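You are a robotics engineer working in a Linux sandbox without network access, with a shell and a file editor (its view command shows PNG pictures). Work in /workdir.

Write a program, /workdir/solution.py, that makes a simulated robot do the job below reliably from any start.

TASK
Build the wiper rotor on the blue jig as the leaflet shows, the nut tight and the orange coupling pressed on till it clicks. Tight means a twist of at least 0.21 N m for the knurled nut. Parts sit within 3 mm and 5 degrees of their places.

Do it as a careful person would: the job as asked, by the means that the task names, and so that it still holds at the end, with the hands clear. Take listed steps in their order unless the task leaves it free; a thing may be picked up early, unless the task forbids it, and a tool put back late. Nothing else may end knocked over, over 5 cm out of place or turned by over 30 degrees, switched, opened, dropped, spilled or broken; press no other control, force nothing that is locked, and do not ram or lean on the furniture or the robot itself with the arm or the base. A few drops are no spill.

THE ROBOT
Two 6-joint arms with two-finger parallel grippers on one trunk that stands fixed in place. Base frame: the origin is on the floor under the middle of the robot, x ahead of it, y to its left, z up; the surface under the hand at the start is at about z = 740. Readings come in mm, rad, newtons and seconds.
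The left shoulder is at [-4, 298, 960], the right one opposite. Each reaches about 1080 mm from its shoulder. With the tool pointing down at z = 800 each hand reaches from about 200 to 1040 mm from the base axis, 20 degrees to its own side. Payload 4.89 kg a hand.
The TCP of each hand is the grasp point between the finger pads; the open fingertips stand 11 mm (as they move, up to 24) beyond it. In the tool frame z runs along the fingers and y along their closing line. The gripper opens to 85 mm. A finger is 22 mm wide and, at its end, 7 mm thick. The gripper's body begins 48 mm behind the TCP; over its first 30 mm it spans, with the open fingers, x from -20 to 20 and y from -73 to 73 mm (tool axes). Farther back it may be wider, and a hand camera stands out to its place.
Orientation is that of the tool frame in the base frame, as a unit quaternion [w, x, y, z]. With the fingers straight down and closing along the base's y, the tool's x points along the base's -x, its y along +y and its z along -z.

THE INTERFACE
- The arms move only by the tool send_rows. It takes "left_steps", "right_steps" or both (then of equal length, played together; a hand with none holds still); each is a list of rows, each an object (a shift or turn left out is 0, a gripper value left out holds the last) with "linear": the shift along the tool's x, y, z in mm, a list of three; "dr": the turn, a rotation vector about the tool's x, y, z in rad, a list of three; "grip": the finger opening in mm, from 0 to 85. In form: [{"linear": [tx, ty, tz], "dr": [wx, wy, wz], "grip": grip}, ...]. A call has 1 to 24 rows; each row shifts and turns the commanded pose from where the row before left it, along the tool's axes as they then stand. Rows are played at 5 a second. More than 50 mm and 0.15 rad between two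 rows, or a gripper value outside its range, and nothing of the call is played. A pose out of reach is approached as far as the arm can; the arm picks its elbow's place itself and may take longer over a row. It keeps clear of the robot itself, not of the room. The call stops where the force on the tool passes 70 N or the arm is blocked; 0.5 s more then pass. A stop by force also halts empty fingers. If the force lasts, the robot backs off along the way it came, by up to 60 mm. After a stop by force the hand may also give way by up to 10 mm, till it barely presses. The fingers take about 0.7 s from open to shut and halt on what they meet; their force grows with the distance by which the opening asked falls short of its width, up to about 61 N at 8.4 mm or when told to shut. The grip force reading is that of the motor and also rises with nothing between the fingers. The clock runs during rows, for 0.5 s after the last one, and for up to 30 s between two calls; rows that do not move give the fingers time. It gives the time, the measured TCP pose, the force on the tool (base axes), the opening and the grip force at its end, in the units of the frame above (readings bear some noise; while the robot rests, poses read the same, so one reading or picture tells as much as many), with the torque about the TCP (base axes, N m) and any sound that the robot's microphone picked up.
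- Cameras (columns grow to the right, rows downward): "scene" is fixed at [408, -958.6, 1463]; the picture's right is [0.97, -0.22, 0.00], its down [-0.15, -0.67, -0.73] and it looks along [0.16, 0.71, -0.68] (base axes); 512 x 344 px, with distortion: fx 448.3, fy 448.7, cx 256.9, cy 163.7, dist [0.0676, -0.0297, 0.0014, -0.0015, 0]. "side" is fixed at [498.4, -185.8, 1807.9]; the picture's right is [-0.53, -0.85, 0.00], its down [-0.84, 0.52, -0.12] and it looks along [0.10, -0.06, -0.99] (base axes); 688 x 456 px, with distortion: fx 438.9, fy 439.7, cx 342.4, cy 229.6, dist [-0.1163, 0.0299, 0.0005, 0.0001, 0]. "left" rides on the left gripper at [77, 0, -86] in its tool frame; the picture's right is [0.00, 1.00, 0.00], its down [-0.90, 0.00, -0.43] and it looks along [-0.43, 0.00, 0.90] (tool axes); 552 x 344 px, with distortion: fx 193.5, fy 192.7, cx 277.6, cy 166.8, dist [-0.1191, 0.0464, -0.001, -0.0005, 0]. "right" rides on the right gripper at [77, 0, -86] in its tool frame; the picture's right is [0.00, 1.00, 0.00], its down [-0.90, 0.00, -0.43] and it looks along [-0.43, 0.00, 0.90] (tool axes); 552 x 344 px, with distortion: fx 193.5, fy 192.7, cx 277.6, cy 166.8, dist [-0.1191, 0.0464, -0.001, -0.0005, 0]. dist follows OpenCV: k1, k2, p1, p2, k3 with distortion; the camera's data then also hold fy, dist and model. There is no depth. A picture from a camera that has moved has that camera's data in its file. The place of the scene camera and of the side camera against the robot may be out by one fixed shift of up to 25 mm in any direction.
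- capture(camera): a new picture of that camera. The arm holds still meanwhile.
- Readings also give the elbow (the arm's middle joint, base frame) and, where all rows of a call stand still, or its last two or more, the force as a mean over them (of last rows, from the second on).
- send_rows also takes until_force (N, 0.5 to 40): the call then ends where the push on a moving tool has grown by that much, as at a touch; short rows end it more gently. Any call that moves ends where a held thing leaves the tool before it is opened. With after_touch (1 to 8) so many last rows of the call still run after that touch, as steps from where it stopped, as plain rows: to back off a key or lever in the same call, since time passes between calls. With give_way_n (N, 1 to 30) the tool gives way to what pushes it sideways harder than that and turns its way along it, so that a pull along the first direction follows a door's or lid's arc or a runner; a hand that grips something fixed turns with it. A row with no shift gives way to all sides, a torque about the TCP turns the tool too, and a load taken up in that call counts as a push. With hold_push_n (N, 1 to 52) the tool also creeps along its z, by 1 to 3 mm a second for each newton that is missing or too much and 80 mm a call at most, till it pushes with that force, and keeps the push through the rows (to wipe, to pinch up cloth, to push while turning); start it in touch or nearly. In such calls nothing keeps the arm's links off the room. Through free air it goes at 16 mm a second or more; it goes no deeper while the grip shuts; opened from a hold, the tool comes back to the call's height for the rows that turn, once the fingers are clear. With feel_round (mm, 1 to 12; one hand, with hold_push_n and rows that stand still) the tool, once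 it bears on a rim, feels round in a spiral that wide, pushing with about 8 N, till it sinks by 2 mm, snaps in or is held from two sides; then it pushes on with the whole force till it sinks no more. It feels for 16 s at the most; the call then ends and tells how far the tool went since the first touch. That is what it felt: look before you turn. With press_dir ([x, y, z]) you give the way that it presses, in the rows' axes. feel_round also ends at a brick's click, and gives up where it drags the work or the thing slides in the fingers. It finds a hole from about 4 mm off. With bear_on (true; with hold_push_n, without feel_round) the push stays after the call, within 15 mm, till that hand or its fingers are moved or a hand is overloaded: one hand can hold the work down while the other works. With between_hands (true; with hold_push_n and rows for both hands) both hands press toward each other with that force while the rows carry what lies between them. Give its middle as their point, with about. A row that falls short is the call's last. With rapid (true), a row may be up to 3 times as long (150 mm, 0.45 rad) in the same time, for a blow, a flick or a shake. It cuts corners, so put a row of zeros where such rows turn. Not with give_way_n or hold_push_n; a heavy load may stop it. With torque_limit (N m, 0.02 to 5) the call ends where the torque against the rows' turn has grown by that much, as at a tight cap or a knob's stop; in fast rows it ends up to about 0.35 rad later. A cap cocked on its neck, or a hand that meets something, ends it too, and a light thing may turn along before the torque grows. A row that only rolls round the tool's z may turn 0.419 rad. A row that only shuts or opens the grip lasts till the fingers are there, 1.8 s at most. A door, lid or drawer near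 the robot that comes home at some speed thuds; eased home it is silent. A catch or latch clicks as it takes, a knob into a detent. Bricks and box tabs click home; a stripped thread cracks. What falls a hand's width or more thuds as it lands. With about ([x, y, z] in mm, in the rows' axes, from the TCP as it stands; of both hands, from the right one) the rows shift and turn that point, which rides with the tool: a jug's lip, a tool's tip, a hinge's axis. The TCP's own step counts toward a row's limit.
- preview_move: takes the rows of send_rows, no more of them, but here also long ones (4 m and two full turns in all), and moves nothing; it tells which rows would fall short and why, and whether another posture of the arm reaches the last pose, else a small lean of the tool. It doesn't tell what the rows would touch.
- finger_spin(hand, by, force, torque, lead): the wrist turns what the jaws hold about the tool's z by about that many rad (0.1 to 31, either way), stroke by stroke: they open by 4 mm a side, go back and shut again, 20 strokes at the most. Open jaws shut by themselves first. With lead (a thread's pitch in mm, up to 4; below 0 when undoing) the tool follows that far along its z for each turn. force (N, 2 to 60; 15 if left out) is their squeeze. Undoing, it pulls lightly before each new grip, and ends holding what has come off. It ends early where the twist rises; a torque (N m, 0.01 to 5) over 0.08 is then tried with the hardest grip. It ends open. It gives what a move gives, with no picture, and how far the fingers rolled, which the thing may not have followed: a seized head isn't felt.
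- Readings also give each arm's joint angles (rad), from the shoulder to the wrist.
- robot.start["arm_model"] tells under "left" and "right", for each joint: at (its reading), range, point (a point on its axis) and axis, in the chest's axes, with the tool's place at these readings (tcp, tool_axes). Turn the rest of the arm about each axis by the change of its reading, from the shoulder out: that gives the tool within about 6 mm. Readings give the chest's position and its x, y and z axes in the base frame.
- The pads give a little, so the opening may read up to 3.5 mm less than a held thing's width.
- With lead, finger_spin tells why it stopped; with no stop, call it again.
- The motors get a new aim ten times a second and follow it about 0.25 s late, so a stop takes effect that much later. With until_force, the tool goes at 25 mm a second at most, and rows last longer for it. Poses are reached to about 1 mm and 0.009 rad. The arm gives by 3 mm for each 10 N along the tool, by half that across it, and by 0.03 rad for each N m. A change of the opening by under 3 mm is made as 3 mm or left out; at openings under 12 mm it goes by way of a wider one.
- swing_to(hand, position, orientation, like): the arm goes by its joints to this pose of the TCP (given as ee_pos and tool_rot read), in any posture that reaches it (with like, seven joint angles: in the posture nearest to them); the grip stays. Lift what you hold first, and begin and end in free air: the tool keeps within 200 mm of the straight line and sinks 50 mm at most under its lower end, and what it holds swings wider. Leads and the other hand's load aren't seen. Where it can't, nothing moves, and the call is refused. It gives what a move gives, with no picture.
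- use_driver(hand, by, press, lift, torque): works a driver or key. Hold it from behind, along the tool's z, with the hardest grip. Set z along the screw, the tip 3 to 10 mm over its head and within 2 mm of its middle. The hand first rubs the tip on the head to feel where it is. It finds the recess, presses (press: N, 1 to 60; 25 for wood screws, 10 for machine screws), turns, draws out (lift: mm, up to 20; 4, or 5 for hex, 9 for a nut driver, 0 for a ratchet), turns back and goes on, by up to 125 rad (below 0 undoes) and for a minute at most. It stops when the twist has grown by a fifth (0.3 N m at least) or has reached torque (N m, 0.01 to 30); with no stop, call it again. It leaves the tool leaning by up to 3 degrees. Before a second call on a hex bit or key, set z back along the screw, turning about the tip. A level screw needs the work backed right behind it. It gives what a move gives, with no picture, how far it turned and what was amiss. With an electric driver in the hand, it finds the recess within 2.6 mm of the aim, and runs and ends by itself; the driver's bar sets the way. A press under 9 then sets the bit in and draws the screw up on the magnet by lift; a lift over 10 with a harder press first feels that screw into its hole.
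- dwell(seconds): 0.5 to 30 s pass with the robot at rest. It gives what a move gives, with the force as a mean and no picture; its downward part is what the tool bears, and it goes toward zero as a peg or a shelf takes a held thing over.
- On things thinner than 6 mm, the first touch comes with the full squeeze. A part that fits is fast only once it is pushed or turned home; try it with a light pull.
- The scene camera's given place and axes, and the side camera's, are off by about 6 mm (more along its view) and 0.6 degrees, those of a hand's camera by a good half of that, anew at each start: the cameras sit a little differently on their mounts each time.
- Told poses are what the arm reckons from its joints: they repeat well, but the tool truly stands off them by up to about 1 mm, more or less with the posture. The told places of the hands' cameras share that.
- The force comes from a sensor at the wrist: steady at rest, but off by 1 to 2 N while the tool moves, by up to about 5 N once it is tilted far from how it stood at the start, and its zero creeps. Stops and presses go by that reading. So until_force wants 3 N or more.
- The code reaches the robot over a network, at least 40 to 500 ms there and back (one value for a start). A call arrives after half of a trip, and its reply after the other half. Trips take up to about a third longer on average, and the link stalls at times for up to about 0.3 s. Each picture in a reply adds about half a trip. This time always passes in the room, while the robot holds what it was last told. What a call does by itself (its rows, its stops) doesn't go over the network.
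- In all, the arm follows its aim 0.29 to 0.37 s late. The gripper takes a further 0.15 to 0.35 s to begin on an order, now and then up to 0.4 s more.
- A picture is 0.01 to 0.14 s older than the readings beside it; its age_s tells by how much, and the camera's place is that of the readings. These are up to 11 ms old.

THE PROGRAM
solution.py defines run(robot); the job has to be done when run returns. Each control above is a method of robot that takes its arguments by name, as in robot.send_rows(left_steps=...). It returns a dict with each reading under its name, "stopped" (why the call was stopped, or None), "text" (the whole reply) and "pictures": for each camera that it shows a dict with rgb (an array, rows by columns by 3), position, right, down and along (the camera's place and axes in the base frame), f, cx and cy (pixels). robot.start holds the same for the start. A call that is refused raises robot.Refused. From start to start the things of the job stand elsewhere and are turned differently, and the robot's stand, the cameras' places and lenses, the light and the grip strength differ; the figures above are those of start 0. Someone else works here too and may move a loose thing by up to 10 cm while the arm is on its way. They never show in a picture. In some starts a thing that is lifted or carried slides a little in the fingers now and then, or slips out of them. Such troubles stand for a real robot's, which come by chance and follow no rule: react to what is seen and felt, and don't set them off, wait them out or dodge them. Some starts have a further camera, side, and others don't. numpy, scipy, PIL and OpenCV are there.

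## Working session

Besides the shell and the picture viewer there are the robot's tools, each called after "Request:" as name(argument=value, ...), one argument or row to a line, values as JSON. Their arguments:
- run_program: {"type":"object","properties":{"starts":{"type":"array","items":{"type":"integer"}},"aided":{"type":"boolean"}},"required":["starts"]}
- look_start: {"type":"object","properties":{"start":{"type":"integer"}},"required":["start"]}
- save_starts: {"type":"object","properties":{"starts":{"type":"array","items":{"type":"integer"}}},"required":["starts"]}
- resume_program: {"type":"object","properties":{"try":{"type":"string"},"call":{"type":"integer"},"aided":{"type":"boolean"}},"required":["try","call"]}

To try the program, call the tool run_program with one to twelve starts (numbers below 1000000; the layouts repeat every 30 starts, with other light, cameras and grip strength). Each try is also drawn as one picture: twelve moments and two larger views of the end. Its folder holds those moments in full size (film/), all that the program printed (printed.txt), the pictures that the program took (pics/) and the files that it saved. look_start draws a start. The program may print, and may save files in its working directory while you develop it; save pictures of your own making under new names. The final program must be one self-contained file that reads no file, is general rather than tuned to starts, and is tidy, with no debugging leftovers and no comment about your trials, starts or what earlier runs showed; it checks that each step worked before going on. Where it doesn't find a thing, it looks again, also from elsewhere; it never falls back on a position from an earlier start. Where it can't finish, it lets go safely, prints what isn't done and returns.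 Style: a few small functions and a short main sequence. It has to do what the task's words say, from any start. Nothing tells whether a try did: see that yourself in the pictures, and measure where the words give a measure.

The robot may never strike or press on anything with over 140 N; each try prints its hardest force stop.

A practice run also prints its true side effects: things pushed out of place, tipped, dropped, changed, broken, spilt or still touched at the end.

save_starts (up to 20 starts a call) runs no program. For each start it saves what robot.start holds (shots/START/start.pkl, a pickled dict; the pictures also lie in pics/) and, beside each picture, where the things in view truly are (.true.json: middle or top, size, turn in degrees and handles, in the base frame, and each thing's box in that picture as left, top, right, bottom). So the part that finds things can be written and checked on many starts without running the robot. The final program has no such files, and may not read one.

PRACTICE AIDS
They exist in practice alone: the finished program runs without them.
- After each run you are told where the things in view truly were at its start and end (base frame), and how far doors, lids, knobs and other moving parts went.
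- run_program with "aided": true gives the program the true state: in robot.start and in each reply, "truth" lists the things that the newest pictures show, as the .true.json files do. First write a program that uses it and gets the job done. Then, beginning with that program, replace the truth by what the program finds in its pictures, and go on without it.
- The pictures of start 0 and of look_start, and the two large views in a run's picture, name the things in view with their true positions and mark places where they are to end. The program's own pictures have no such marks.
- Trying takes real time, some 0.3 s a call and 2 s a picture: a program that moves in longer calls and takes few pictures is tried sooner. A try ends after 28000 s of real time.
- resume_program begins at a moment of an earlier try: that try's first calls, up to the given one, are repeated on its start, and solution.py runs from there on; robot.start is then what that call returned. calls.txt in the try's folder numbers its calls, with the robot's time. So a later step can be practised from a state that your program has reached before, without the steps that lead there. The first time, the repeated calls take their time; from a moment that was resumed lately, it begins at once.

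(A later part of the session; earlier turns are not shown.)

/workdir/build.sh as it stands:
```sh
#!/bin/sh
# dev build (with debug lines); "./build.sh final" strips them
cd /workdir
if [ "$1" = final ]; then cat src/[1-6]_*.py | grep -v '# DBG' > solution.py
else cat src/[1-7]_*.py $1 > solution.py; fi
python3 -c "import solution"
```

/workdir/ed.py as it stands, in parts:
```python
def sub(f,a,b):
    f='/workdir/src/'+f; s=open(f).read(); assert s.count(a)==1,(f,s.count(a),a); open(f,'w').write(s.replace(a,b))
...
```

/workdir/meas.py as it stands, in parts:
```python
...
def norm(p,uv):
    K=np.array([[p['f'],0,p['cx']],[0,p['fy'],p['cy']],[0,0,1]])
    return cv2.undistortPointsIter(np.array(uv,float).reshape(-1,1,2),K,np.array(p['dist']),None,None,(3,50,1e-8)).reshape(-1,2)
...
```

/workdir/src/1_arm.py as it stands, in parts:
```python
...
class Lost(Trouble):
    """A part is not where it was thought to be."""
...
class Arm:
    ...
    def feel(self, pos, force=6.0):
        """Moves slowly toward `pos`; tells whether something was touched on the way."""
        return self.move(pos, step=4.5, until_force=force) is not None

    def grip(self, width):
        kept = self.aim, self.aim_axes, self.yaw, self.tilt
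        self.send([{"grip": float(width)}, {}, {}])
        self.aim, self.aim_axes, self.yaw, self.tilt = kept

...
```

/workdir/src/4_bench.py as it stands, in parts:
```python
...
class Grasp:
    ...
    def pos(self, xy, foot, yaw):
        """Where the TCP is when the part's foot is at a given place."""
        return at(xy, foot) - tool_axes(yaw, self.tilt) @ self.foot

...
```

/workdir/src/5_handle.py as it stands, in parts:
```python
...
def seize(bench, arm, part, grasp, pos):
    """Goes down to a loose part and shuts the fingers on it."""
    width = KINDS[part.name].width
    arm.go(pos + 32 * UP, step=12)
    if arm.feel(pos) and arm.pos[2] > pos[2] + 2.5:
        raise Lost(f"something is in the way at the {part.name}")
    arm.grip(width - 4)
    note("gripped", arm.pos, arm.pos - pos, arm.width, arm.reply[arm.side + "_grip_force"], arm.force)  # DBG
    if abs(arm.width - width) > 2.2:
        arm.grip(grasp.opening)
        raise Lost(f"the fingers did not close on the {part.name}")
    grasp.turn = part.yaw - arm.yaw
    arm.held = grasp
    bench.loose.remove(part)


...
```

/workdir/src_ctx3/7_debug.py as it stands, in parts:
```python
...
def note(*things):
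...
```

```bash
cd /workdir && cat src/6_steps.py src/7_debug.py dev.py ed.py
```

```text
# ---------------------------------------------------------------- the steps

def present(bench, rod, foot, above):
    """Brings the held part over its place, turned as it must sit and with room for the hand."""
    arm, grasp = bench.arm, bench.arm.held
    yaws = bench.jig.yaw - grasp.turn + np.array(ARMS) if grasp.name in ("shaft", "spider") else None
    yaw, free = best_yaw(arm, grasp, bench.seat(rod), foot, bench.around(rod), yaws)
    note("present", grasp.name, yaw, free)  # DBG
    if free < 0:
        raise Trouble(f"there is no room for the hand to fit the {grasp.name}")
    carry(bench, arm, bench.tips[rod] if grasp.name in ("bush", "roller") else bench.seat(rod), above, yaw)


def stand(bench, rod, foot):
    """The shaft between the jig's pins, or a rod into its socket."""
    present(bench, rod, foot, foot + 38)
    enter(bench.arm, bench.seat(rod), foot)


def thread(bench, rod, foot):
    """A bush or a roller over the tip of its rod, and down as far as the rod lets the hand go."""
    arm = bench.arm
    lowest = max(foot - 2, ROD_TIP - 43 - KINDS[arm.held.name].hang)
    present(bench, rod, lowest, ROD_TIP + 25)
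    enter(arm, bench.tips[rod], ROD_TIP - 15)
    lower(arm, bench.seat(rod), ROD_TIP - 32)
    lower(arm, bench.seat(rod), lowest)


def slide_on(bench, rod, foot):
    """A part down over the shaft's tip, till it rests."""
    name = bench.arm.held.name
    present(bench, rod, foot, SHAFT_TIP + 18)
    enter(bench.arm, bench.jig.xy, foot + KINDS[name].proud, play=4 if name in ("spider", "coupling") else 10)


FITTING = {"shaft": stand, "rod": stand, "bush": thread, "roller": thread}


def straighten(bench):
    """Takes each rod that leans by its top roller and sets it upright, so that the spider's holes meet it."""
    arm, (grasp, _), foot = bench.arm, next(grasps("roller")), ROLLER_TOP - 24
    for rod, tip in enumerate(bench.tips):
        lean = (tip - bench.seat(rod)) * 0.8
        if np.linalg.norm(lean) > 1.5:
            note("straighten", rod, lean)  # DBG
            yaw, _ = best_yaw(arm, grasp, bench.seat(rod), foot, bench.around(rod))
            pos = grasp.pos(bench.seat(rod), foot, yaw)
            arm.travel(at(pos[:2] + lean, TRAVEL), yaw)
            arm.grip(grasp.opening + 6)
            arm.go(pos + at(lean, 45))
            arm.feel(pos + at(lean, 0))
            arm.grip(KINDS["roller"].width - 3)
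            arm.go(pos)
            arm.grip(grasp.opening)
            arm.rise(step=20)


def tighten(bench):
    """Runs the nut down the thread till it takes well over the twist that is asked for."""
    arm, (grasp, _), seat = bench.arm, next(grasps("nut")), STEPS[bench.done][2]
    arm.travel(at(bench.jig.xy, TRAVEL), arm.bearing(bench.jig.xy))
    arm.grip(grasp.opening)
    arm.feel(grasp.pos(bench.jig.xy, seat + KINDS["nut"].proud, arm.yaw))
    for _ in range(4):
        reply = arm.read(bench.robot.finger_spin(hand=arm.side, by=24, force=15, torque=0.32, lead=2.2))
        log(arm, [], {}); note("spin", arm.pos, reply.get("fingers rolled"), reply["text"][-60:])  # DBG
        if reply["stopped"]:
            break
    height = arm.pos[2] - KINDS["nut"].hang - seat
    arm.rise()
    if "rose to the torque" not in reply["text"] or abs(height) > 4:
        raise Trouble("the nut did not come tight at the end of its thread")


def press_home(bench):
    """Presses on the coupling with the shut fingers, ever harder, till it has clicked."""
    arm, seated = bench.arm, STEPS[bench.done][2] + KINDS["coupling"].height + FINGERTIPS
    arm.travel(at(bench.jig.xy, TRAVEL + 10), arm.bearing(bench.jig.xy))
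    arm.grip(0)
    arm.feel(at(bench.jig.xy, seated - 2))
    note("on top", arm.pos, seated)  # DBG
    for push in (15, 25, 35, 45, 52):
        if "snap" not in arm.heard:
            arm.send([{}] * 8, hold_push_n=push)
            note("press", push, arm.pos, arm.force)  # DBG
    arm.rise(TRAVEL + 10, step=10)
    arm.feel(at(bench.jig.xy, seated - 2))
    height = arm.pos[2] - seated
    note("coupling height", height)  # DBG
    arm.rise(TRAVEL + 10, step=10)
    if "snap" not in arm.heard or height > 3:
        raise Trouble("the coupling did not click home")


def find_tip(bench, views, rod, steps):
    """Where a rod's tip leans to: seen on the bare rod, or on the top roller where little of it is bare."""
    seat = bench.seat(rod)
    top = max([JIG_TOP + 16] + [foot + KINDS[name].height for name, k, foot in steps if k == rod and name != "rod"])
    if ROD_TIP - top > 60:
        return find_rod(views, at(seat, ROD_FOOT), top + 3)
    xy, _, share = fit(KINDS["roller"].shape, views, seat, 0, top - 32, (6, 3, 1.5))
    return Part("rod", seat + (xy - seat) * (ROD_TIP - ROD_FOOT) / (top - ROD_FOOT), 0, share)


def in_place(bench):
    """Looks at the rotor, twice if need be: tells whether this step's part is on, and finds the rods' tips."""
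    arm, (name, rod, foot) = bench.arm, STEPS[bench.done]
    arm.rise()
    arm.grip(85)
    for offsets in (85 * heading((90, 150, 210, 270)), 65 * heading((290, 240, 120, 70))):
        tag("inspect", name, rod, foot)  # DBG
        views = [arm.look_from(at(bench.jig.xy + offset, TRAVEL + 86), 0) for offset in offsets]
        if name == "rod":
            there = find_tip(bench, views, rod, []).score > 0.5
        else:
            fits = [fit(KINDS[name].shape, views, bench.seat(rod), bench.jig.yaw, height)
                    for height in {foot, foot + KINDS[name].proud}]
            note("in place", name, *[c for xy, yaw, share in fits for c in (xy - bench.seat(rod), yaw, share)])  # DBG
            there = max(share for _, _, share in fits) > (0.42 if name in ("spider", "disc") else 0.32)
        if there:
            break
    steps = STEPS[:bench.done + there]
    if len(steps) < 17:
        tips = [find_tip(bench, views, k, steps) for k in range(min(len(steps) - 1, 3))]
        note("tips", *[c for k, t in enumerate(tips) for c in (t.xy - bench.seat(k), t.score)])  # DBG
        bench.tips = [tip.xy for tip in tips]
    return there


def tidy(bench):
    """Puts down what a hand still holds, and gets the left arm out of the way."""
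    for arm in (bench.left, bench.arm):
        if arm.held:
            put_down(bench, arm)
        arm.rise()
    park(bench.left)


def fit_next(bench):
    """Fits the leaflet's next part; where that goes amiss, it looks round and tries again."""
    name, rod, foot = STEPS[bench.done]
    note("STEP", bench.done, name, rod, bench.arm.reply["time"])  # DBG
    for again in range(7):
        try:
            if again:
                tidy(bench)
                if in_place(bench):
                    return
                survey(bench)
            if again or not bench.done:
                make_room(bench)
            if name == "spider":
                straighten(bench)
            take(bench, name, bench.seat(rod))
            bench.arm.heard = ""
            FITTING.get(name, slide_on)(bench, rod, foot)
            release(bench.arm)
            if in_place(bench):
                return
            print(f"The {name} is not in its place; looking again.")
        except Lost as why:
            note("LOST", str(why))  # DBG
            print(f"It seems that {why}; looking again.")
    raise Trouble(f"the {name} could not be fitted")


def let_go(bench):
    """Leaves both hands empty and clear of the work, as far as that can be done."""
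    for action in (tidy, lambda bench: park(bench.arm)):
        try:
            action(bench)
        except (Trouble, bench.robot.Refused) as why:
            print(f"While clearing up, {why}.")


def run(robot):
    bench = Bench(robot)
    try:
        prepare(bench)
        for name, _, _ in STEPS:
            fit_next(bench)
            if name == "nut":
                tighten(bench)
            if name == "coupling":
                press_home(bench)
            bench.done += 1
        print("The rotor is built, the nut is tight and the coupling has clicked.")
    except (Trouble, robot.Refused) as why:
        note("STOPPED", str(why))  # DBG
        print(f"Stopped: {why}.  Not done:", ", ".join(name for name, _, _ in STEPS[bench.done:]))
    let_go(bench)
    tag("end"); bench.arm.look_from(at(bench.jig.xy - (120, 0), TABLE + 330), 0)  # DBG


_LOG = {"call": 0, "pics": []}


def note(*things):
    def short(x):
        if isinstance(x, Part):
            return "%s %s yaw %.1f sc %.2f" % (x.name, np.round(x.xy, 1), x.yaw, x.score)
        return np.round(x, 2).tolist() if isinstance(x, (np.ndarray, float, np.floating)) else x
    with open("log.txt", "a") as f:
        print("#%d" % _LOG["call"], *[short(x) for x in things], file=f)


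def log(arm, rows, options):
    _LOG["call"] += 1
    r = arm.reply
    heard = [line for line in r["text"].split("\n") if line.startswith("heard")]
    if arm.held and abs(arm.width - _LOG.get("w", 0)) > 0.5 and _LOG.get("held"):
        note("    width changed", _LOG["w"], arm.width)
    _LOG["w"], _LOG["held"] = arm.width, arm.held
    if r["stopped"] or heard:
        note("   ", arm.side, arm.pos, "F", arm.force, "w", arm.width, heard, (r["stopped"] or "").replace("the force on the tool changed by as much as was asked", "TOUCH").split("; the commanded")[0][:150])


def log_look(arm, reply):
    _LOG["call"] += 1
    import pickle
    _LOG["pics"].append(dict(call=_LOG["call"], side=arm.side, pos=arm.pos, axes=arm.axes, yaw=arm.yaw, tilt=arm.tilt, width=arm.width,
                             mount=arm.mount, truth=reply.get("truth"), tag=_LOG.get("tag")))
    pickle.dump(_LOG["pics"], open("looks.pkl", "wb"))


def tag(*what):
    _LOG["tag"] = what
import importlib.util, subprocess, glob, sys
import numpy as np, cv2
from lib0 import loadpic, start, truth, sheet, zoom, ortho
np.set_printoptions(suppress=True, precision=2, linewidth=170)
exec(''.join(open(f).read() for f in sorted(glob.glob('/workdir/src/[1-8]_*.py'))))
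def rpics(run, s, cam='right'):
    return [loadpic(f) for f in sorted(glob.glob(f'/workdir/runs/{run:03d}_start{s}/pics/*{cam}.png'))[1:]]
def tparts(s, name):
    return [np.array(t['centre'], float) for t in truth(s % 30) if t['name'] == name]
def tjig(s):
    return np.mean(tparts(s, 'guide rod'), axis=0)[:2] - (140, 0)
def vortho(v, c, half, z, n=300):
    g = np.linspace(half, -half, n); X, Y = np.meshgrid(g + c[0], g + c[1], indexing='ij')
    u, w = v.pixels(np.dstack([X, Y, np.full_like(X, z)]))
    return cv2.remap(v.picture['rgb'], u.astype(np.float32), w.astype(np.float32), cv2.INTER_CUBIC)[..., ::-1].copy()
def bright(im, k=None):
    im = im.astype(np.float32); return np.clip(im * (k or min(2.5, 245 / np.percentile(im, 99.7))), 0, 255).astype(np.uint8)
class FakeArm(Arm):
    def __init__(self):
        self.mount=np.zeros(6); p=np.radians(25.48); al=np.array([-np.sin(p),0,np.cos(p)]); r=np.array([0,1.,0])
        self.seats=[np.column_stack([[76.87,0,-85.86],r,np.cross(al,r),al])]
def setup(run,s,n=8):
    arm=FakeArm(); V=[View(p,arm.mount) for p in rpics(run,s)]
    jig=Part('jig',tjig(s)+(3,-5)); calibrate(arm,V[:n],jig)
    for v in V: v.remount(arm.mount)
    return arm,V,jig
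def planimg(plan):
    c=np.nan_to_num(plan.colour); L,a,b=c[...,0],c[...,1],c[...,2]; g=L-(a+b)/3
    return np.clip(np.exp(np.dstack([g+b,g,g+a]))*120,0,255).astype(np.uint8)[::-1,::-1].copy()
class PlanArm(FakeArm):
    def __init__(self,side):
        FakeArm.__init__(self); S=start(0); self.side=side
        self.base=np.array(S["arm_model"][side]["point"][0])+S["chest position"]
def fakebench(s):
    b=Bench.__new__(Bench); b.arm=PlanArm('right'); b.left=PlanArm('left'); j=tjig(s)
    b.jig=Part('jig',j); b.rack=Part('rack',j+(140,0)); b.leaflet=Part('leaflet',j+(188,0)); b.done=0
    b.loose=[Part(n,c[:2]) for n,t in (('rod','guide rod'),('bush','thrust bush'),('roller','wiper roller')) for c in tparts(s,t)]
    return b
import pickle
def looks(run,s):
    d=f'/workdir/runs/{run:03d}_start{s}'; L=pickle.load(open(glob.glob(d+'/**/looks.pkl',recursive=True)[0],'rb'))
    fs=sorted(f for f in glob.glob(d+'/pics/*.png') if not f.split('/')[-1].startswith('000_'))
    fs.sort(key=lambda f:int(f.split('/')[-1].split('_')[0])); assert len(fs)==len(L),(len(fs),len(L))
    for l,f in zip(L,fs): l['file']=f
    return L
def lview(l): return View(loadpic(l['file']),l['mount'])
def crop(v,X,half=30,n=300,pts=None,gamma=.75):
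    X=np.asarray(X,float); u,w=v.pixels(X); h=half*v.picture['f']/((X-v.eye)@v.axes[:,2]); k=n/(2*h)
    M=np.array([[k,0,n/2-k*u],[0,k,n/2-k*w]],float)
    im=cv2.warpAffine(v.picture['rgb'][...,::-1].copy(),M,(n,n),flags=cv2.INTER_CUBIC); im=(255*(im/255.)**gamma).astype(np.uint8)
    for P,c in pts or []:
        for a,b in zip(*v.pixels(np.asarray(P,float))): cv2.circle(im,(int(round(k*(a-u)+n/2)),int(round(k*(b-w)+n/2))),1,c,-1)
    return im
def tnear(l,name,xy):
    T=[t for t in l['truth'] or [] if name in t['name']]
    return min(T,key=lambda t:np.linalg.norm(np.array(t['centre'][:len(xy)])-xy)) if T else None
def recal(run,s):
    """looks of a run with the mount calibrated by the present code"""
    L=looks(run,s); R=[l for l in L if l['side']=='right']; n=[i for i,l in enumerate(R) if l['tag']]; n=n[0] if n else len(R)
    arm=FakeArm(); V=[View(loadpic(l['file']),arm.mount) for l in R[n-6:n]]
    arm.seats=[l['axes'].T@np.column_stack([v.told_eye-l['pos'],v.told_axes]) for l,v in zip(R[n-6:n],V)]
    jig=Part('jig',tjig(s)+(3,-5)); calibrate(arm,V,jig)
    for l in R: l['mount']=arm.mount
    return R,jig
def note(*a): pass
def sub(f,a,b):
    f='/workdir/src/'+f; s=open(f).read(); assert s.count(a)==1,(f,s.count(a),a); open(f,'w').write(s.replace(a,b))
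def between(f,a,b,new):
    f='/workdir/src/'+f; s=open(f).read(); i=s.index(a); j=s.index(b,i+1) if b else len(s); open(f,'w').write(s[:i]+new+s[j:])
```

```bash
cd /workdir && python3 - <<'E'
from ed import *
sub('5_handle.py','''    if arm.feel(pos) and arm.pos[2] > pos[2] + 2.5:
        raise Lost(f"something is in the way at the {part.name}")
    arm.grip(width - 4)
''','''    arm.feel(pos)
    if np.linalg.norm(arm.pos - pos) > 3:
        raise Lost(f"something is in the way at the {part.name}")
    arm.grip(width - 5.5)
''')
sub('7_debug.py','''    if r["stopped"] or heard:''','''    if "short" in r["text"] or "reach" in r["text"]:
        note("    TEXT", r["text"].replace("\\n", " | "))
    if r["stopped"] or heard:''')
E
./build.sh
```

```text
(no output)
```

Request:
run_program(
  starts=[0,1,6,26,9,13],
  aided=true,
)

```text
start 0: the program ran to its end; ended at 1168 s after 665 calls; force stops 0; side effects: none; picture: runs/019_start0/film.png
truly, at the start (base frame, mm): rotor shaft middle [556.0, -111.0, 832.0], turned 154.0 degrees; guide rod middle [865.0, -205.0, 811.0], turned -90.0 degrees; thrust bush middle [862.0, -370.0, 746.0], turned -103.0 degrees; wiper roller middle [657.0, -133.0, 756.0], turned -4.0 degrees; wiper roller middle [564.0, -588.0, 756.0], turned -176.0 degrees; wiper roller middle [541.0, -500.0, 756.0], turned -165.0 degrees; guide rod middle [865.0, -250.0, 811.0], turned -90.0 degrees; thrust bush middle [516.0, -373.0, 746.0], turned -72.0 degrees; wiper roller middle [472.0, -321.0, 756.0], turned 108.0 degrees; wiper roller middle [871.0, -461.0, 756.0], turned 50.0 degrees; wiper roller middle [722.0, -484.0, 756.0], turned -118.0 degrees; guide rod middle [865.0, -295.0, 811.0], turned -90.0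 degrees; thrust bush middle [798.0, -336.0, 746.0], turned 141.0 degrees; wiper roller middle [805.0, -415.0, 756.0], turned -14.0 degrees; wiper roller middle [618.0, -354.0, 756.0], turned -91.0 degrees; wiper roller middle [543.0, -308.0, 756.0], turned 1.0 degrees
truly, at the end (base frame, mm): rotor shaft middle [719.0, -260.0, 842.0], turned 151.0 degrees; guide rod middle [700.0, -209.0, 821.0], turned -119.0 degrees; thrust bush middle [700.0, -209.0, 772.0], turned 48.0 degrees; wiper roller middle [773.0, -248.0, 794.0], turned 5.0 degrees; wiper roller middle [702.0, -292.0, 858.0], turned -121.0 degrees; wiper roller middle [700.0, -208.0, 858.0], turned -95.0 degrees; guide rod middle [773.0, -249.0, 821.0], turned -132.0 degrees; thrust bush middle [701.0, -291.0, 772.0], turned -166.0 degrees; wiper roller middle [701.0, -209.0, 826.0], turned -148.0 degrees; wiper roller middle [772.0, -249.0, 858.0], turned 67.0 degrees; wiper roller middle [702.0, -292.0, 826.0], turned 158.0 degrees; guide rod middle [702.0, -292.0, 821.0], turned -65.0 degrees; thrust bush middle [773.0, -249.0, 772.0], turned 75.0 degrees; wiper roller middle [774.0, -249.0, 826.0], turned 15.0 degrees; wiper roller middle [699.0, -209.0, 794.0], turned 17.0 degrees; wiper roller middle [702.0, -292.0, 794.0], turned -95.0 degrees
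It seems that the roller slipped out of the fingers; looking again.
The rotor is built, the nut is tight and the coupling has clicked.

start 1: the program ran to its end; ended at 1351 s after 1007 calls; force stops 0; side effects: none; picture: runs/019_start1/film.png
truly, at the start (base frame, mm): rotor shaft middle [545.0, 0.0, 832.0], turned -20.0 degrees; guide rod middle [765.0, -155.0, 811.0], turned -90.0 degrees; thrust bush middle [539.0, -239.0, 746.0], turned 179.0 degrees; wiper roller middle [535.0, -302.0, 756.0], turned -115.0 degrees; wiper roller middle [589.0, -526.0, 756.0], turned -166.0 degrees; wiper roller middle [580.0, -350.0, 756.0], turned 150.0 degrees; guide rod middle [765.0, -200.0, 811.0], turned -90.0 degrees; thrust bush middle [678.0, -358.0, 746.0], turned -62.0 degrees; wiper roller middle [714.0, -236.0, 756.0], turned -59.0 degrees; wiper roller middle [619.0, -411.0, 756.0], turned 83.0 degrees; wiper roller middle [453.0, -213.0, 756.0], turned -165.0 degrees; guide rod middle [765.0, -245.0, 811.0], turned -90.0 degrees; thrust bush middle [496.0, -418.0, 746.0], turned -158.0 degrees; wiper roller middle [493.0, -504.0, 756.0], turned 7.0 degrees; wiper roller middle [368.0, -422.0, 756.0], turned -169.0 degrees; wiper roller middle [617.0, -294.0, 756.0], turned 163.0 degrees
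truly, at the end (base frame, mm): rotor shaft middle [637.0, -200.0, 842.0], turned -90.0 degrees; guide rod middle [601.0, -158.0, 821.0], turned -119.0 degrees; thrust bush middle [600.0, -158.0, 772.0], turned -102.0 degrees; wiper roller middle [672.0, -200.0, 794.0], turned -88.0 degrees; wiper roller middle [580.0, -472.0, 752.0], turned 159.0 degrees; wiper roller middle [600.0, -158.0, 794.0], turned -104.0 degrees; guide rod middle [673.0, -200.0, 821.0], turned -128.0 degrees; thrust bush middle [673.0, -199.0, 772.0], turned -22.0 degrees; wiper roller middle [672.0, -199.0, 826.0], turned -15.0 degrees; wiper roller middle [455.0, -406.0, 752.0], turned 120.0 degrees; wiper roller middle [389.0, -67.0, 752.0], turned 146.0 degrees; guide rod middle [601.0, -241.0, 821.0], turned -67.0 degrees; thrust bush middle [601.0, -241.0, 772.0], turned 137.0 degrees; wiper roller middle [601.0, -240.0, 826.0], turned -58.0 degrees; wiper roller middle [600.0, -159.0, 826.0], turned -12.0 degrees; wiper roller middle [602.0, -241.0, 794.0], turned -25.0 degrees
It seems that the fingers did not close on the bush; looking again.
It seems that the roller slipped out of the fingers; looking again.
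It seems that the roller slipped out of the fingers; looking again.
It seems that the roller slipped out of the fingers; looking again.
It seems that the roller slipped out of the fingers; looking again.
It seems that no roller was found; looking again.
It seems that no roller was found; looking again.
It seems that no roller was found; looking again.
It seems that no roller was found; looking again.
It seems that no roller was found; looking again.
It seems that no roller was found; looking again.
It seems that no roller was found; looking again.
Stopped: the roller could not be fitted.  Not done: roller, roller, roller, spider, disc, nut, coupling

start 6: the program ran to its end; ended at 719 s after 535 calls; force stops 0; side effects: none; picture: runs/019_start6/film.png
truly, at the start (base frame, mm): rotor shaft middle [644.0, -103.0, 832.0], turned -60.0 degrees; guide rod middle [965.0, -155.0, 811.0], turned -90.0 degrees; thrust bush middle [833.0, -311.0, 746.0], turned -92.0 degrees; wiper roller middle [1021.0, -498.0, 756.0], turned -78.0 degrees; wiper roller middle [771.0, -545.0, 756.0], turned -142.0 degrees; wiper roller middle [955.0, -392.0, 756.0], turned 49.0 degrees; guide rod middle [965.0, -200.0, 811.0], turned -90.0 degrees; thrust bush middle [894.0, -345.0, 746.0], turned 158.0 degrees; wiper roller middle [820.0, -488.0, 756.0], turned -36.0 degrees; wiper roller middle [918.0, -261.0, 756.0], turned -166.0 degrees; wiper roller middle [823.0, -352.0, 756.0], turned 76.0 degrees; guide rod middle [965.0, -245.0, 811.0], turned -90.0 degrees; thrust bush middle [909.0, -151.0, 746.0], turned 79.0 degrees; wiper roller middle [705.0, -225.0, 756.0], turned -117.0 degrees; wiper roller middle [614.0, -473.0, 756.0], turned -4.0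 degrees; wiper roller middle [833.0, -423.0, 756.0], turned -67.0 degrees
truly, at the end (base frame, mm): rotor shaft middle [643.0, -104.0, 832.0], turned -60.0 degrees; guide rod middle [913.0, -262.0, 750.0], turned 25.0 degrees; thrust bush middle [833.0, -311.0, 746.0], turned -92.0 degrees; wiper roller middle [908.0, -518.0, 756.0], turned -93.0 degrees; wiper roller middle [771.0, -545.0, 756.0], turned -142.0 degrees; wiper roller middle [908.0, -414.0, 756.0], turned 49.0 degrees; guide rod middle [925.0, -133.0, 744.0], turned -172.0 degrees; thrust bush middle [894.0, -345.0, 746.0], turned 158.0 degrees; wiper roller middle [820.0, -488.0, 756.0], turned -36.0 degrees; wiper roller middle [749.0, -329.0, 756.0], turned -159.0 degrees; wiper roller middle [823.0, -352.0, 756.0], turned 76.0 degrees; guide rod middle [844.0, -137.0, 754.0], turned 36.0 degrees; thrust bush middle [765.0, -37.0, 746.0], turned 116.0 degrees; wiper roller middle [705.0, -225.0, 756.0], turned -117.0 degrees; wiper roller middle [614.0, -473.0, 756.0], turned -4.0 degrees; wiper roller middle [833.0, -423.0, 756.0], turned -67.0 degrees
It seems that the roller is no longer where it was; looking again.
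The rod is not in its place; looking again.
It seems that the roller slipped out of the fingers; looking again.
The rod is not in its place; looking again.
The rod is not in its place; looking again.
It seems that no rod was found; looking again.
It seems that no rod was found; looking again.
It seems that no rod was found; looking again.
Stopped: the rod could not be fitted.  Not done: rod, rod, rod, bush, bush, bush, roller, roller, roller, roller, roller, roller, roller, roller, roller, spider, disc, nut, coupling

start 26: the program ran to its end; ended at 1509 s after 915 calls; force stops 0; side effects: none; picture: runs/019_start26/film.png
truly, at the start (base frame, mm): rotor shaft middle [671.0, -45.0, 832.0], turned -74.0 degrees; guide rod middle [965.0, -155.0, 811.0], turned -90.0 degrees; thrust bush middle [718.0, -177.0, 746.0], turned -74.0 degrees; wiper roller middle [921.0, -293.0, 756.0], turned 108.0 degrees; wiper roller middle [666.0, -386.0, 756.0], turned -126.0 degrees; wiper roller middle [677.0, -507.0, 756.0], turned 94.0 degrees; guide rod middle [965.0, -200.0, 811.0], turned -90.0 degrees; thrust bush middle [919.0, -201.0, 746.0], turned -48.0 degrees; wiper roller middle [865.0, -618.0, 756.0], turned 110.0 degrees; wiper roller middle [795.0, -347.0, 756.0], turned 157.0 degrees; wiper roller middle [849.0, -319.0, 756.0], turned -139.0 degrees; guide rod middle [965.0, -245.0, 811.0], turned -90.0 degrees; thrust bush middle [664.0, -182.0, 746.0], turned 50.0 degrees; wiper roller middle [639.0, -306.0, 756.0], turned 153.0 degrees; wiper roller middle [972.0, -436.0, 756.0], turned 157.0 degrees; wiper roller middle [867.0, -375.0, 756.0], turned -118.0 degrees
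truly, at the end (base frame, mm): rotor shaft middle [837.0, -200.0, 842.0], turned -90.0 degrees; guide rod middle [802.0, -158.0, 821.0], turned -96.0 degrees; thrust bush middle [873.0, -200.0, 772.0], turned -42.0 degrees; wiper roller middle [915.0, -270.0, 752.0], turned 12.0 degrees; wiper roller middle [801.0, -158.0, 826.0], turned -20.0 degrees; wiper roller middle [801.0, -242.0, 826.0], turned 20.0 degrees; guide rod middle [873.0, -200.0, 821.0], turned -43.0 degrees; thrust bush middle [801.0, -241.0, 772.0], turned -133.0 degrees; wiper roller middle [801.0, -158.0, 858.0], turned 111.0 degrees; wiper roller middle [802.0, -158.0, 794.0], turned -101.0 degrees; wiper roller middle [874.0, -200.0, 794.0], turned -127.0 degrees; guide rod middle [801.0, -241.0, 821.0], turned -91.0 degrees; thrust bush middle [801.0, -158.0, 772.0], turned 152.0 degrees; wiper roller middle [873.0, -200.0, 826.0], turned 176.0 degrees; wiper roller middle [872.0, -199.0, 858.0], turned 179.0 degrees; wiper roller middle [801.0, -241.0, 794.0], turned 166.0 degrees
It seems that the roller slipped out of the fingers; looking again.
It seems that the roller is no longer where it was; looking again.
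It seems that no roller was found; looking again.
It seems that no roller was found; looking again.
It seems that no roller was found; looking again.
It seems that no roller was found; looking again.
It seems that no roller was found; looking again.
It seems that no roller was found; looking again.
It seems that no roller was found; looking again.
Stopped: the roller could not be fitted.  Not done: roller, spider, disc, nut, coupling

start 9: the program ran to its end; ended at 1150 s after 637 calls; force stops 0; side effects: none; picture: runs/019_start9/film.png
truly, at the start (base frame, mm): rotor shaft middle [567.0, -50.0, 832.0], turned 124.0 degrees; guide rod middle [815.0, -155.0, 811.0], turned -90.0 degrees; thrust bush middle [767.0, -198.0, 746.0], turned 120.0 degrees; wiper roller middle [742.0, -348.0, 756.0], turned 11.0 degrees; wiper roller middle [681.0, -364.0, 756.0], turned 109.0 degrees; wiper roller middle [622.0, -351.0, 756.0], turned -63.0 degrees; guide rod middle [815.0, -200.0, 811.0], turned -90.0 degrees; thrust bush middle [650.0, -295.0, 746.0], turned 132.0 degrees; wiper roller middle [754.0, -476.0, 756.0], turned -106.0 degrees; wiper roller middle [847.0, -579.0, 756.0], turned 167.0 degrees; wiper roller middle [731.0, -300.0, 756.0], turned -18.0 degrees; guide rod middle [815.0, -245.0, 811.0], turned -90.0 degrees; thrust bush middle [640.0, -424.0, 746.0], turned 37.0 degrees; wiper roller middle [823.0, -358.0, 756.0], turned 124.0 degrees; wiper roller middle [642.0, -546.0, 756.0], turned 122.0 degrees; wiper roller middle [583.0, -537.0, 756.0], turned 111.0 degrees
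truly, at the end (base frame, mm): rotor shaft middle [669.0, -210.0, 842.0], turned 149.0 degrees; guide rod middle [652.0, -158.0, 821.0], turned -121.0 degrees; thrust bush middle [652.0, -158.0, 772.0], turned -144.0 degrees; wiper roller middle [722.0, -201.0, 826.0], turned 35.0 degrees; wiper roller middle [651.0, -241.0, 794.0], turned 14.0 degrees; wiper roller middle [651.0, -158.0, 794.0], turned 45.0 degrees; guide rod middle [723.0, -201.0, 821.0], turned -136.0 degrees; thrust bush middle [723.0, -201.0, 772.0], turned 59.0 degrees; wiper roller middle [651.0, -240.0, 826.0], turned 169.0 degrees; wiper roller middle [650.0, -241.0, 858.0], turned -149.0 degrees; wiper roller middle [723.0, -201.0, 794.0], turned -76.0 degrees; guide rod middle [651.0, -241.0, 821.0], turned -67.0 degrees; thrust bush middle [651.0, -241.0, 772.0], turned -66.0 degrees; wiper roller middle [652.0, -158.0, 826.0], turned -127.0 degrees; wiper roller middle [724.0, -201.0, 858.0], turned 150.0 degrees; wiper roller middle [652.0, -157.0, 858.0], turned 116.0 degrees
The rotor is built, the nut is tight and the coupling has clicked.

start 13: the program ran to its end; ended at 1237 s after 750 calls; force stops 0; side effects: none; picture: runs/019_start13/film.png
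truly, at the start (base frame, mm): rotor shaft middle [425.0, -97.0, 832.0], turned -117.0 degrees; guide rod middle [815.0, -155.0, 811.0], turned -90.0 degrees; thrust bush middle [750.0, -435.0, 746.0], turned 75.0 degrees; wiper roller middle [634.0, -116.0, 756.0], turned 88.0 degrees; wiper roller middle [685.0, -378.0, 756.0], turned -16.0 degrees; wiper roller middle [808.0, -398.0, 756.0], turned -107.0 degrees; guide rod middle [815.0, -200.0, 811.0], turned -90.0 degrees; thrust bush middle [768.0, -208.0, 746.0], turned -20.0 degrees; wiper roller middle [631.0, -477.0, 756.0], turned 161.0 degrees; wiper roller middle [748.0, -329.0, 756.0], turned -177.0 degrees; wiper roller middle [534.0, -480.0, 756.0], turned 79.0 degrees; guide rod middle [815.0, -245.0, 811.0], turned -90.0 degrees; thrust bush middle [763.0, -369.0, 746.0], turned 165.0 degrees; wiper roller middle [433.0, -284.0, 756.0], turned 107.0 degrees; wiper roller middle [721.0, -623.0, 756.0], turned -126.0 degrees; wiper roller middle [710.0, -515.0, 756.0], turned 77.0 degrees
truly, at the end (base frame, mm): rotor shaft middle [687.0, -200.0, 842.0], turned -91.0 degrees; guide rod middle [651.0, -158.0, 821.0], turned -121.0 degrees; thrust bush middle [651.0, -241.0, 772.0], turned -132.0 degrees; wiper roller middle [652.0, -158.0, 794.0], turned -157.0 degrees; wiper roller middle [651.0, -242.0, 794.0], turned -112.0 degrees; wiper roller middle [722.0, -200.0, 826.0], turned -82.0 degrees; guide rod middle [723.0, -200.0, 821.0], turned -127.0 degrees; thrust bush middle [723.0, -200.0, 772.0], turned 0.0 degrees; wiper roller middle [651.0, -241.0, 826.0], turned 87.0 degrees; wiper roller middle [722.0, -200.0, 794.0], turned -153.0 degrees; wiper roller middle [651.0, -159.0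, 858.0], turned 80.0 degrees; guide rod middle [651.0, -241.0, 821.0], turned -69.0 degrees; thrust bush middle [651.0, -158.0, 772.0], turned -77.0 degrees; wiper roller middle [651.0, -159.0, 826.0], turned -159.0 degrees; wiper roller middle [651.0, -241.0, 858.0], turned -74.0 degrees; wiper roller middle [722.0, -200.0, 858.0], turned 107.0 degrees
It seems that the bush slipped out of the fingers; looking again.
It seems that the roller is no longer where it was; looking again.
The rotor is built, the nut is tight and the coupling has clicked.
```

```bash
cd /workdir; ls runs/019_start6; f=$(find runs/019_start6 -name log.txt); cut -c1-260 $f | head -150
```

```text
calls.txt
film
film.png
log.txt
looks.pkl
pics
printed.txt
solution.py
#16 mount [-4.68, 3.5, 3.42, 0.21, 0.37, -0.28] 0.36 [825.94, -198.88, 0.05]
#16 jig [ 825.9 -198.9] yaw 0.0 sc 0.00 rack [ 966.7 -198.8] yaw -0.1 sc 0.91 leaflet [1017.7 -198.8] yaw 3.9 sc 0.89
#31 rods rod [ 965.9 -198.8] yaw 0.0 sc 0.61 rod [ 964.8 -154.4] yaw 0.0 sc 0.55 rod [ 966.2 -243.8] yaw 0.0 sc 0.60
#31 star [648.49, 105.05] 0.7900000214576721 0.12
#31 star [634.25, -108.36] 0.6800000071525574 0.65
#31 found bush [ 909.8 -150.7] yaw 0.0 sc 0.54 nut [ 791.1 -106.4] yaw 0.0 sc 0.66 roller [ 918.9 -259.9] yaw 0.0 sc 0.97 bush [ 834.2 -310.2] yaw 0.0 sc 0.58 roller [ 705.9 -223.9] yaw 0.0 sc 0.95 rod [ 965.9 -198.8] yaw 0.0 sc 0.61 rod [ 964.8 -154.4] yaw 0.
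#31 STEP 0 shaft None 45.9
#35 hover bush [911.82, -149.73] [2.06, 0.99] 0.67 yaw 30.0 tilt 18
#38 gripped [911.0, -150.2, 771.8] [-0.12, -0.06, -0.31] 17.6 20.5 [0.4, 0.0, 0.6]
#38 put down bush [765.94, -33.88] 67.5 10.99
#43     right [766.2, -34.6, 771.6] F [0.0, 0.5, 0.6] w 17.6 [] stopped in row 12 (right hand): TOUCH
#43 lowered [766.49, -33.94, 739.49] aim [765.94, -33.88] 736.0
#50 hover roller [920.66, -261.34] [1.72, -1.45] 0.53 yaw -7.5 tilt 18
#53 gripped [915.0, -260.8, 770.1] [-0.15, -0.19, -0.42] 23.6 21.4 [0.0, -0.1, 0.4]
#53 put down roller [750.94, -328.88] 0.0 35.44
#58     right [746.0, -328.8, 769.7] F [0.0, 0.0, 1.0] w 23.6 [] stopped in row 12 (right hand): TOUCH
#58 lowered [751.66, -328.74, 739.2] aim [750.94, -328.88] 736.0
#65 hover roller [957.93, -392.33] [1.49, -1.95] 0.87 yaw -7.5 tilt 10
#68 gripped [954.4, -392.0, 769.4] [-0.44, -0.08, -0.24] 24.0 22.3 [0.0, -0.4, 0.9]
#68 put down roller [910.94, -413.88] -7.5 28.26
#73     right [907.6, -413.5, 769.2] F [-0.1, -0.1, 1.5] w 24.0 [] stopped in row 12 (right hand): TOUCH
#73 lowered [910.65, -413.8, 739.56] aim [910.94, -413.88] 736.0
#80 hover roller [1024.11, -498.53] [3.17, -1.65] 0.36 yaw -15.0 tilt 26
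#80 LOST the roller is no longer where it was
#91 in place shaft [0.65, -0.5] 0.62 0.32
#91 tips
#91 STEP 1 rod 0 146.8
#97 gripped [963.1, -206.2, 862.9] [0.21, -0.08, -0.1] 8.0 21.4 [0.6, 0.8, 1.0]
#97 present rod 112.5 13.44
#103 lowered [874.65, -198.49, 751.68] aim [873.94, -198.84] 752.0
#123 tips
#141 tips
#156 rods rod [ 960.5 -196.8] yaw 0.0 sc 0.33 rod [ 961. -156.] yaw 0.0 sc 0.64 rod [ 966.2 -243.4] yaw 0.0 sc 0.65
#156 star [647.73, 105.19] 0.7799999713897705 0.12
#156 star [634.76, -108.18] 0.7200000286102295 0.64
#156 found nut [ 790.8 -106.6] yaw 0.0 sc 0.54 bush [ 833.9 -310.2] yaw 0.0 sc 0.48 roller [ 705.9 -223.9] yaw 0.0 sc 0.92 rod [ 961. -156.] yaw 0.0 sc 0.64 rod [ 966.2 -243.4] yaw 0.0 sc 0.65 roller [ 749.4 -327.4] yaw 0.0 sc 0.93 roller [ 824.4 -351.4] yaw 0
#171 rods rod [ 960.5 -197.2] yaw 0.0 sc 0.31 rod [ 965.2 -153.6] yaw 0.0 sc 0.58 rod [ 965.4 -243.6] yaw 0.0 sc 0.57
#171 star [648.51, 104.76] 0.9100000262260437 0.28
#171 star [634.8, -108.24] 0.7099999785423279 0.62
#171 found nut [ 790.8 -106.6] yaw 0.0 sc 0.56 bush [ 834.2 -310.4] yaw 0.0 sc 0.51 roller [ 705.9 -223.9] yaw 0.0 sc 0.94 rod [ 965.2 -153.6] yaw 0.0 sc 0.58 rod [ 965.4 -243.6] yaw 0.0 sc 0.57 roller [ 749.4 -328.9] yaw 0.0 sc 0.93 roller [ 822.9 -351.4] yaw
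#175 hover roller [1024.88, -499.19] [2.44, -2.3] 0.59 yaw -15.0 tilt 26
#178 gripped [1017.4, -496.8, 770.7] [0.14, 0.34, -0.3] 24.0 20.9 [-0.2, -0.7, 0.5]
#178 put down roller [910.94, -493.88] -15.0 17.29
#179     right [1016.6, -496.9, 826.3] F [-0.4, -0.5, -0.5] w 18.0 [] stopped in row 3 (right hand): the held thing left the tool
#179 LOST the roller slipped out of the fingers
#198 tips
#213 rods rod [ 967.9 -193.4] yaw 0.0 sc 0.31 rod [ 969.  -152.6] yaw 0.0 sc 0.62 rod [ 964.4 -243.2] yaw 0.0 sc 0.64
#213 star [648.2, 104.88] 0.7799999713897705 0.11
#213 star [634.66, -107.94] 0.75 0.64
#213 found nut [ 790.8 -106.7] yaw 0.0 sc 0.54 bush [ 833.7 -310.1] yaw 0.0 sc 0.54 roller [ 705.9 -223.9] yaw 0.0 sc 0.92 rod [ 964.4 -243.2] yaw 0.0 sc 0.64 roller [ 749.4 -327.4] yaw 0.0 sc 0.93 rod [ 969.  -152.6] yaw 0.0 sc 0.62 roller [ 824.4 -351.4] yaw
#228 rods rod [ 960.5 -199.8] yaw 0.0 sc 0.31 rod [ 966.2 -154.2] yaw 0.0 sc 0.58 rod [ 965.6 -243.2] yaw 0.0 sc 0.57
#228 star [648.2, 104.66] 0.9100000262260437 0.28
#228 star [634.73, -108.16] 0.7099999785423279 0.63
#228 found nut [ 790.8 -106.7] yaw 0.0 sc 0.62 bush [ 833.9 -310.1] yaw 0.0 sc 0.52 roller [ 705.9 -223.9] yaw 0.0 sc 0.94 rod [ 965.6 -243.2] yaw 0.0 sc 0.57 rod [ 966.2 -154.2] yaw 0.0 sc 0.58 roller [ 749.4 -327.4] yaw 0.0 sc 0.92 roller [ 822.9 -351.4] yaw
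#232 hover roller [1050.7, -490.26] [2.75, -2.38] 0.63 yaw -7.5 tilt 26
#235 gripped [1042.4, -489.5, 770.5] [-0.47, -0.27, -0.5] 23.6 20.8 [0.3, -0.5, 0.6]
#235 put down roller [910.94, -518.88] -15.0 29.28
#240 lowered [911.35, -518.67, 738.83] aim [910.94, -518.88] 736.0
#247 hover disc [861.66, 28.66] [-0.28, -0.96] 0.38 yaw 22.5 tilt 18
#250 gripped [856.0, 26.2, 770.8] [-0.52, -0.33, 0.28] 27.6 24.0 [-0.2, 0.5, 0.5]
#250 put down disc [655.94, -48.88] 22.5 60.08
#255     right [651.3, -51.0, 784.7] F [0.6, 0.8, -1.1] w 28.0 [] stopped in row 11 (right hand): TOUCH
#255 lowered [656.51, -48.77, 754.2] aim [655.94, -48.88] 736.0
#262 hover nut [790.39, -107.99] [-0.41, -1.28] 0.8 yaw -67.5 tilt 0
#265 gripped [790.5, -108.0, 765.7] [0.11, -0.01, -0.3] 32.0 25.0 [0.2, 0.3, 0.6]
#265 put down nut [775.94, 41.12] 22.5 31.0
#270     right [776.3, 40.9, 765.8] F [0.2, 0.2, 0.8] w 32.0 [] stopped in row 13 (right hand): TOUCH
#270 lowered [776.34, 40.96, 739.8] aim [775.94, 41.12] 736.0
#279 gripped [959.9, -243.6, 862.9] [-0.16, -0.37, 0.38] 8.0 19.2 [0.2, -0.2, 0.7]
#279 present rod 112.5 8.3
#285 lowered [874.26, -198.03, 752.7] aim [873.94, -198.84] 752.0
#305 tips
#323 tips
#338 rods rod [ 966.7 -195.4] yaw 0.0 sc 0.29 rod [ 961.2 -156. ] yaw 0.0 sc 0.63 rod [ 968.8 -248.8] yaw 0.0 sc 0.27
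#338 star [648.21, 105.21] 0.7699999809265137 0.15
#338 star [631.85, -109.05] 0.5199999809265137 0.67
#338 found bush [ 834.2 -310.1] yaw 0.0 sc 0.62 roller [ 705.9 -223.9] yaw 0.0 sc 0.92 rod [ 961.2 -156. ] yaw 0.0 sc 0.63 roller [ 749.4 -328.9] yaw 0.0 sc 0.93 roller [ 822.9 -351.4] yaw 0.0 sc 0.96 bush [ 894.9 -344.4] yaw 0.0 sc 0.52 bush [766.1 -35.9] yaw
#353 rods rod [ 960.5 -197.8] yaw 0.0 sc 0.32 rod [ 965.8 -154. ] yaw 0.0 sc 0.58 rod [ 968.4 -248.6] yaw 0.0 sc 0.28
#353 star [648.2, 104.78] 0.9100000262260437 0.3
#353 star [632.88, -109.09] 0.5600000023841858 0.66
#353 found bush [ 834.2 -310.4] yaw 0.0 sc 0.65 roller [ 705.9 -223.9] yaw 0.0 sc 0.93 rod [ 965.8 -154. ] yaw 0.0 sc 0.58 roller [ 749.4 -327.4] yaw 0.0 sc 0.92 roller [ 822.9 -351.4] yaw 0.0 sc 0.96 bush [ 894.5 -345. ] yaw 0.0 sc 0.49 bush [766.1 -36.4] yaw
#359 gripped [960.2, -154.8, 862.6] [-0.09, -0.04, 0.08] 8.0 36.0 [0.2, -0.3, 0.8]
#359 present rod 112.5 8.3
#365 lowered [873.61, -199.3, 752.46] aim [873.94, -198.84] 752.0
#385 tips
#403 tips
#418 rods rod [ 960.5 -195.8] yaw 0.0 sc 0.32 rod [ 970.  -159.8] yaw 0.0 sc 0.42 rod [ 967.4 -249. ] yaw 0.0 sc 0.28
#418 star [648.38, 105.61] 0.7799999713897705 0.12
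#418 star [632.94, -108.88] 0.5099999904632568 0.68
#418 found bush [ 833.9 -310. ] yaw 0.0 sc 0.56 roller [ 705.9 -223.9] yaw 0.0 sc 0.92 roller [ 749.4 -328.9] yaw 0.0 sc 0.93 roller [ 824.4 -351.4] yaw 0.0 sc 0.96 bush [ 894.8 -344.2] yaw 0.0 sc 0.46 bush [766.1 -35.7] yaw 0.0 sc 0.55 coupling [ 649.6 -291.4
#433 rods rod [ 960.5 -200.6] yaw 0.0 sc 0.30 rod [ 970.2 -157.8] yaw 0.0 sc 0.33 rod [ 960.4 -240.4] yaw 0.0 sc 0.30
#433 star [648.32, 104.73] 0.9100000262260437 0.29
#433 star [633.05, -108.96] 0.5400000214576721 0.66
#433 found bush [ 834.  -310.7] yaw 0.0 sc 0.49 roller [ 705.9 -223.9] yaw 0.0 sc 0.93 roller [ 749.4 -327.4] yaw 0.0 sc 0.92 roller [ 822.9 -351.4] yaw 0.0 sc 0.95 bush [ 894.9 -344.8] yaw 0.0 sc 0.48 bush [766.  -36.1] yaw 0.0 sc 0.53 coupling [ 649.8 -291.5
#433 LOST no rod was found
#451 tips
#466 rods rod [ 965.5 -193.8] yaw 0.0 sc 0.30 rod [ 969.8 -160. ] yaw 0.0 sc 0.39 rod [ 967.8 -249.8] yaw 0.0 sc 0.29
#466 star [648.37, 105.6] 0.7699999809265137 0.16
#466 star [632.12, -109.13] 0.47999998927116394 0.67
#466 found bush [ 834.2 -310.3] yaw 0.0 sc 0.44 roller [ 705.9 -223.9] yaw 0.0 sc 0.91 roller [ 749.4 -328.9] yaw 0.0 sc 0.93 roller [ 824.4 -351.4] yaw 0.0 sc 0.96 bush [ 894.4 -344.1] yaw 0.0 sc 0.46 bush [766.1 -35.8] yaw 0.0 sc 0.50 coupling [ 650.1 -291.5
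#481 rods rod [ 960.5 -200.4] yaw 0.0 sc 0.31 rod [ 965.6 -153. ] yaw 0.0 sc 0.32 rod [ 960.6 -241.6] yaw 0.0 sc 0.28
#481 star [648.4, 105.01] 0.9100000262260437 0.31
#481 star [633.37, -109.16] 0.550000011920929 0.67
#481 found bush [ 834.2 -310.1] yaw 0.0 sc 0.51 roller [ 705.9 -223.9] yaw 0.0 sc 0.94 roller [ 749.4 -327.4] yaw 0.0 sc 0.92 roller [ 824.4 -351.4] yaw 0.0 sc 0.96 bush [ 894.5 -344.6] yaw 0.0 sc 0.53 bush [765.9 -36.2] yaw 0.0 sc 0.54 coupling [ 650.3 -291.6
#481 LOST no rod was found
#499 tips
#514 rods rod [ 960.5 -195.2] yaw 0.0 sc 0.32 rod [ 966.6 -159.8] yaw 0.0 sc 0.40 rod [ 968.6 -249.2] yaw 0.0 sc 0.27
#514 star [648.54, 104.93] 0.7699999809265137 0.15
#514 star [632.1, -109.24] 0.5 0.67
#514 found bush [ 833.6 -309.8] yaw 0.0 sc 0.57 roller [ 705.9 -223.9] yaw 0.0 sc 0.92 roller [ 749.4 -328.9] yaw 0.0 sc 0.93 roller [ 824.4 -351.4] yaw 0.0 sc 0.96 bush [ 894.6 -344.3] yaw 0.0 sc 0.48 bush [766.  -35.9] yaw 0.0 sc 0.59 coupling [ 650.  -291.6
#529 rods rod [ 961.9 -195. ] yaw 0.0 sc 0.30 rod [ 971.  -157.6] yaw 0.0 sc 0.33 rod [ 960.4 -238.4] yaw 0.0 sc 0.31
#529 star [648.49, 104.63] 0.8999999761581421 0.3
#529 star [632.98, -109.16] 0.5400000214576721 0.66
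#529 found bush [ 834.3 -310.4] yaw 0.0 sc 0.52 roller [ 705.9 -223.9] yaw 0.0 sc 0.93 roller [ 749.4 -328.9] yaw 0.0 sc 0.91 roller [ 822.9 -351.4] yaw 0.0 sc 0.95 bush [ 894.8 -344.8] yaw 0.0 sc 0.49 bush [765.8 -36.2] yaw 0.0 sc 0.60 coupling [ 650.2 -291.6
#529 LOST no rod was found
#529 STOPPED the rod could not be fitted
```

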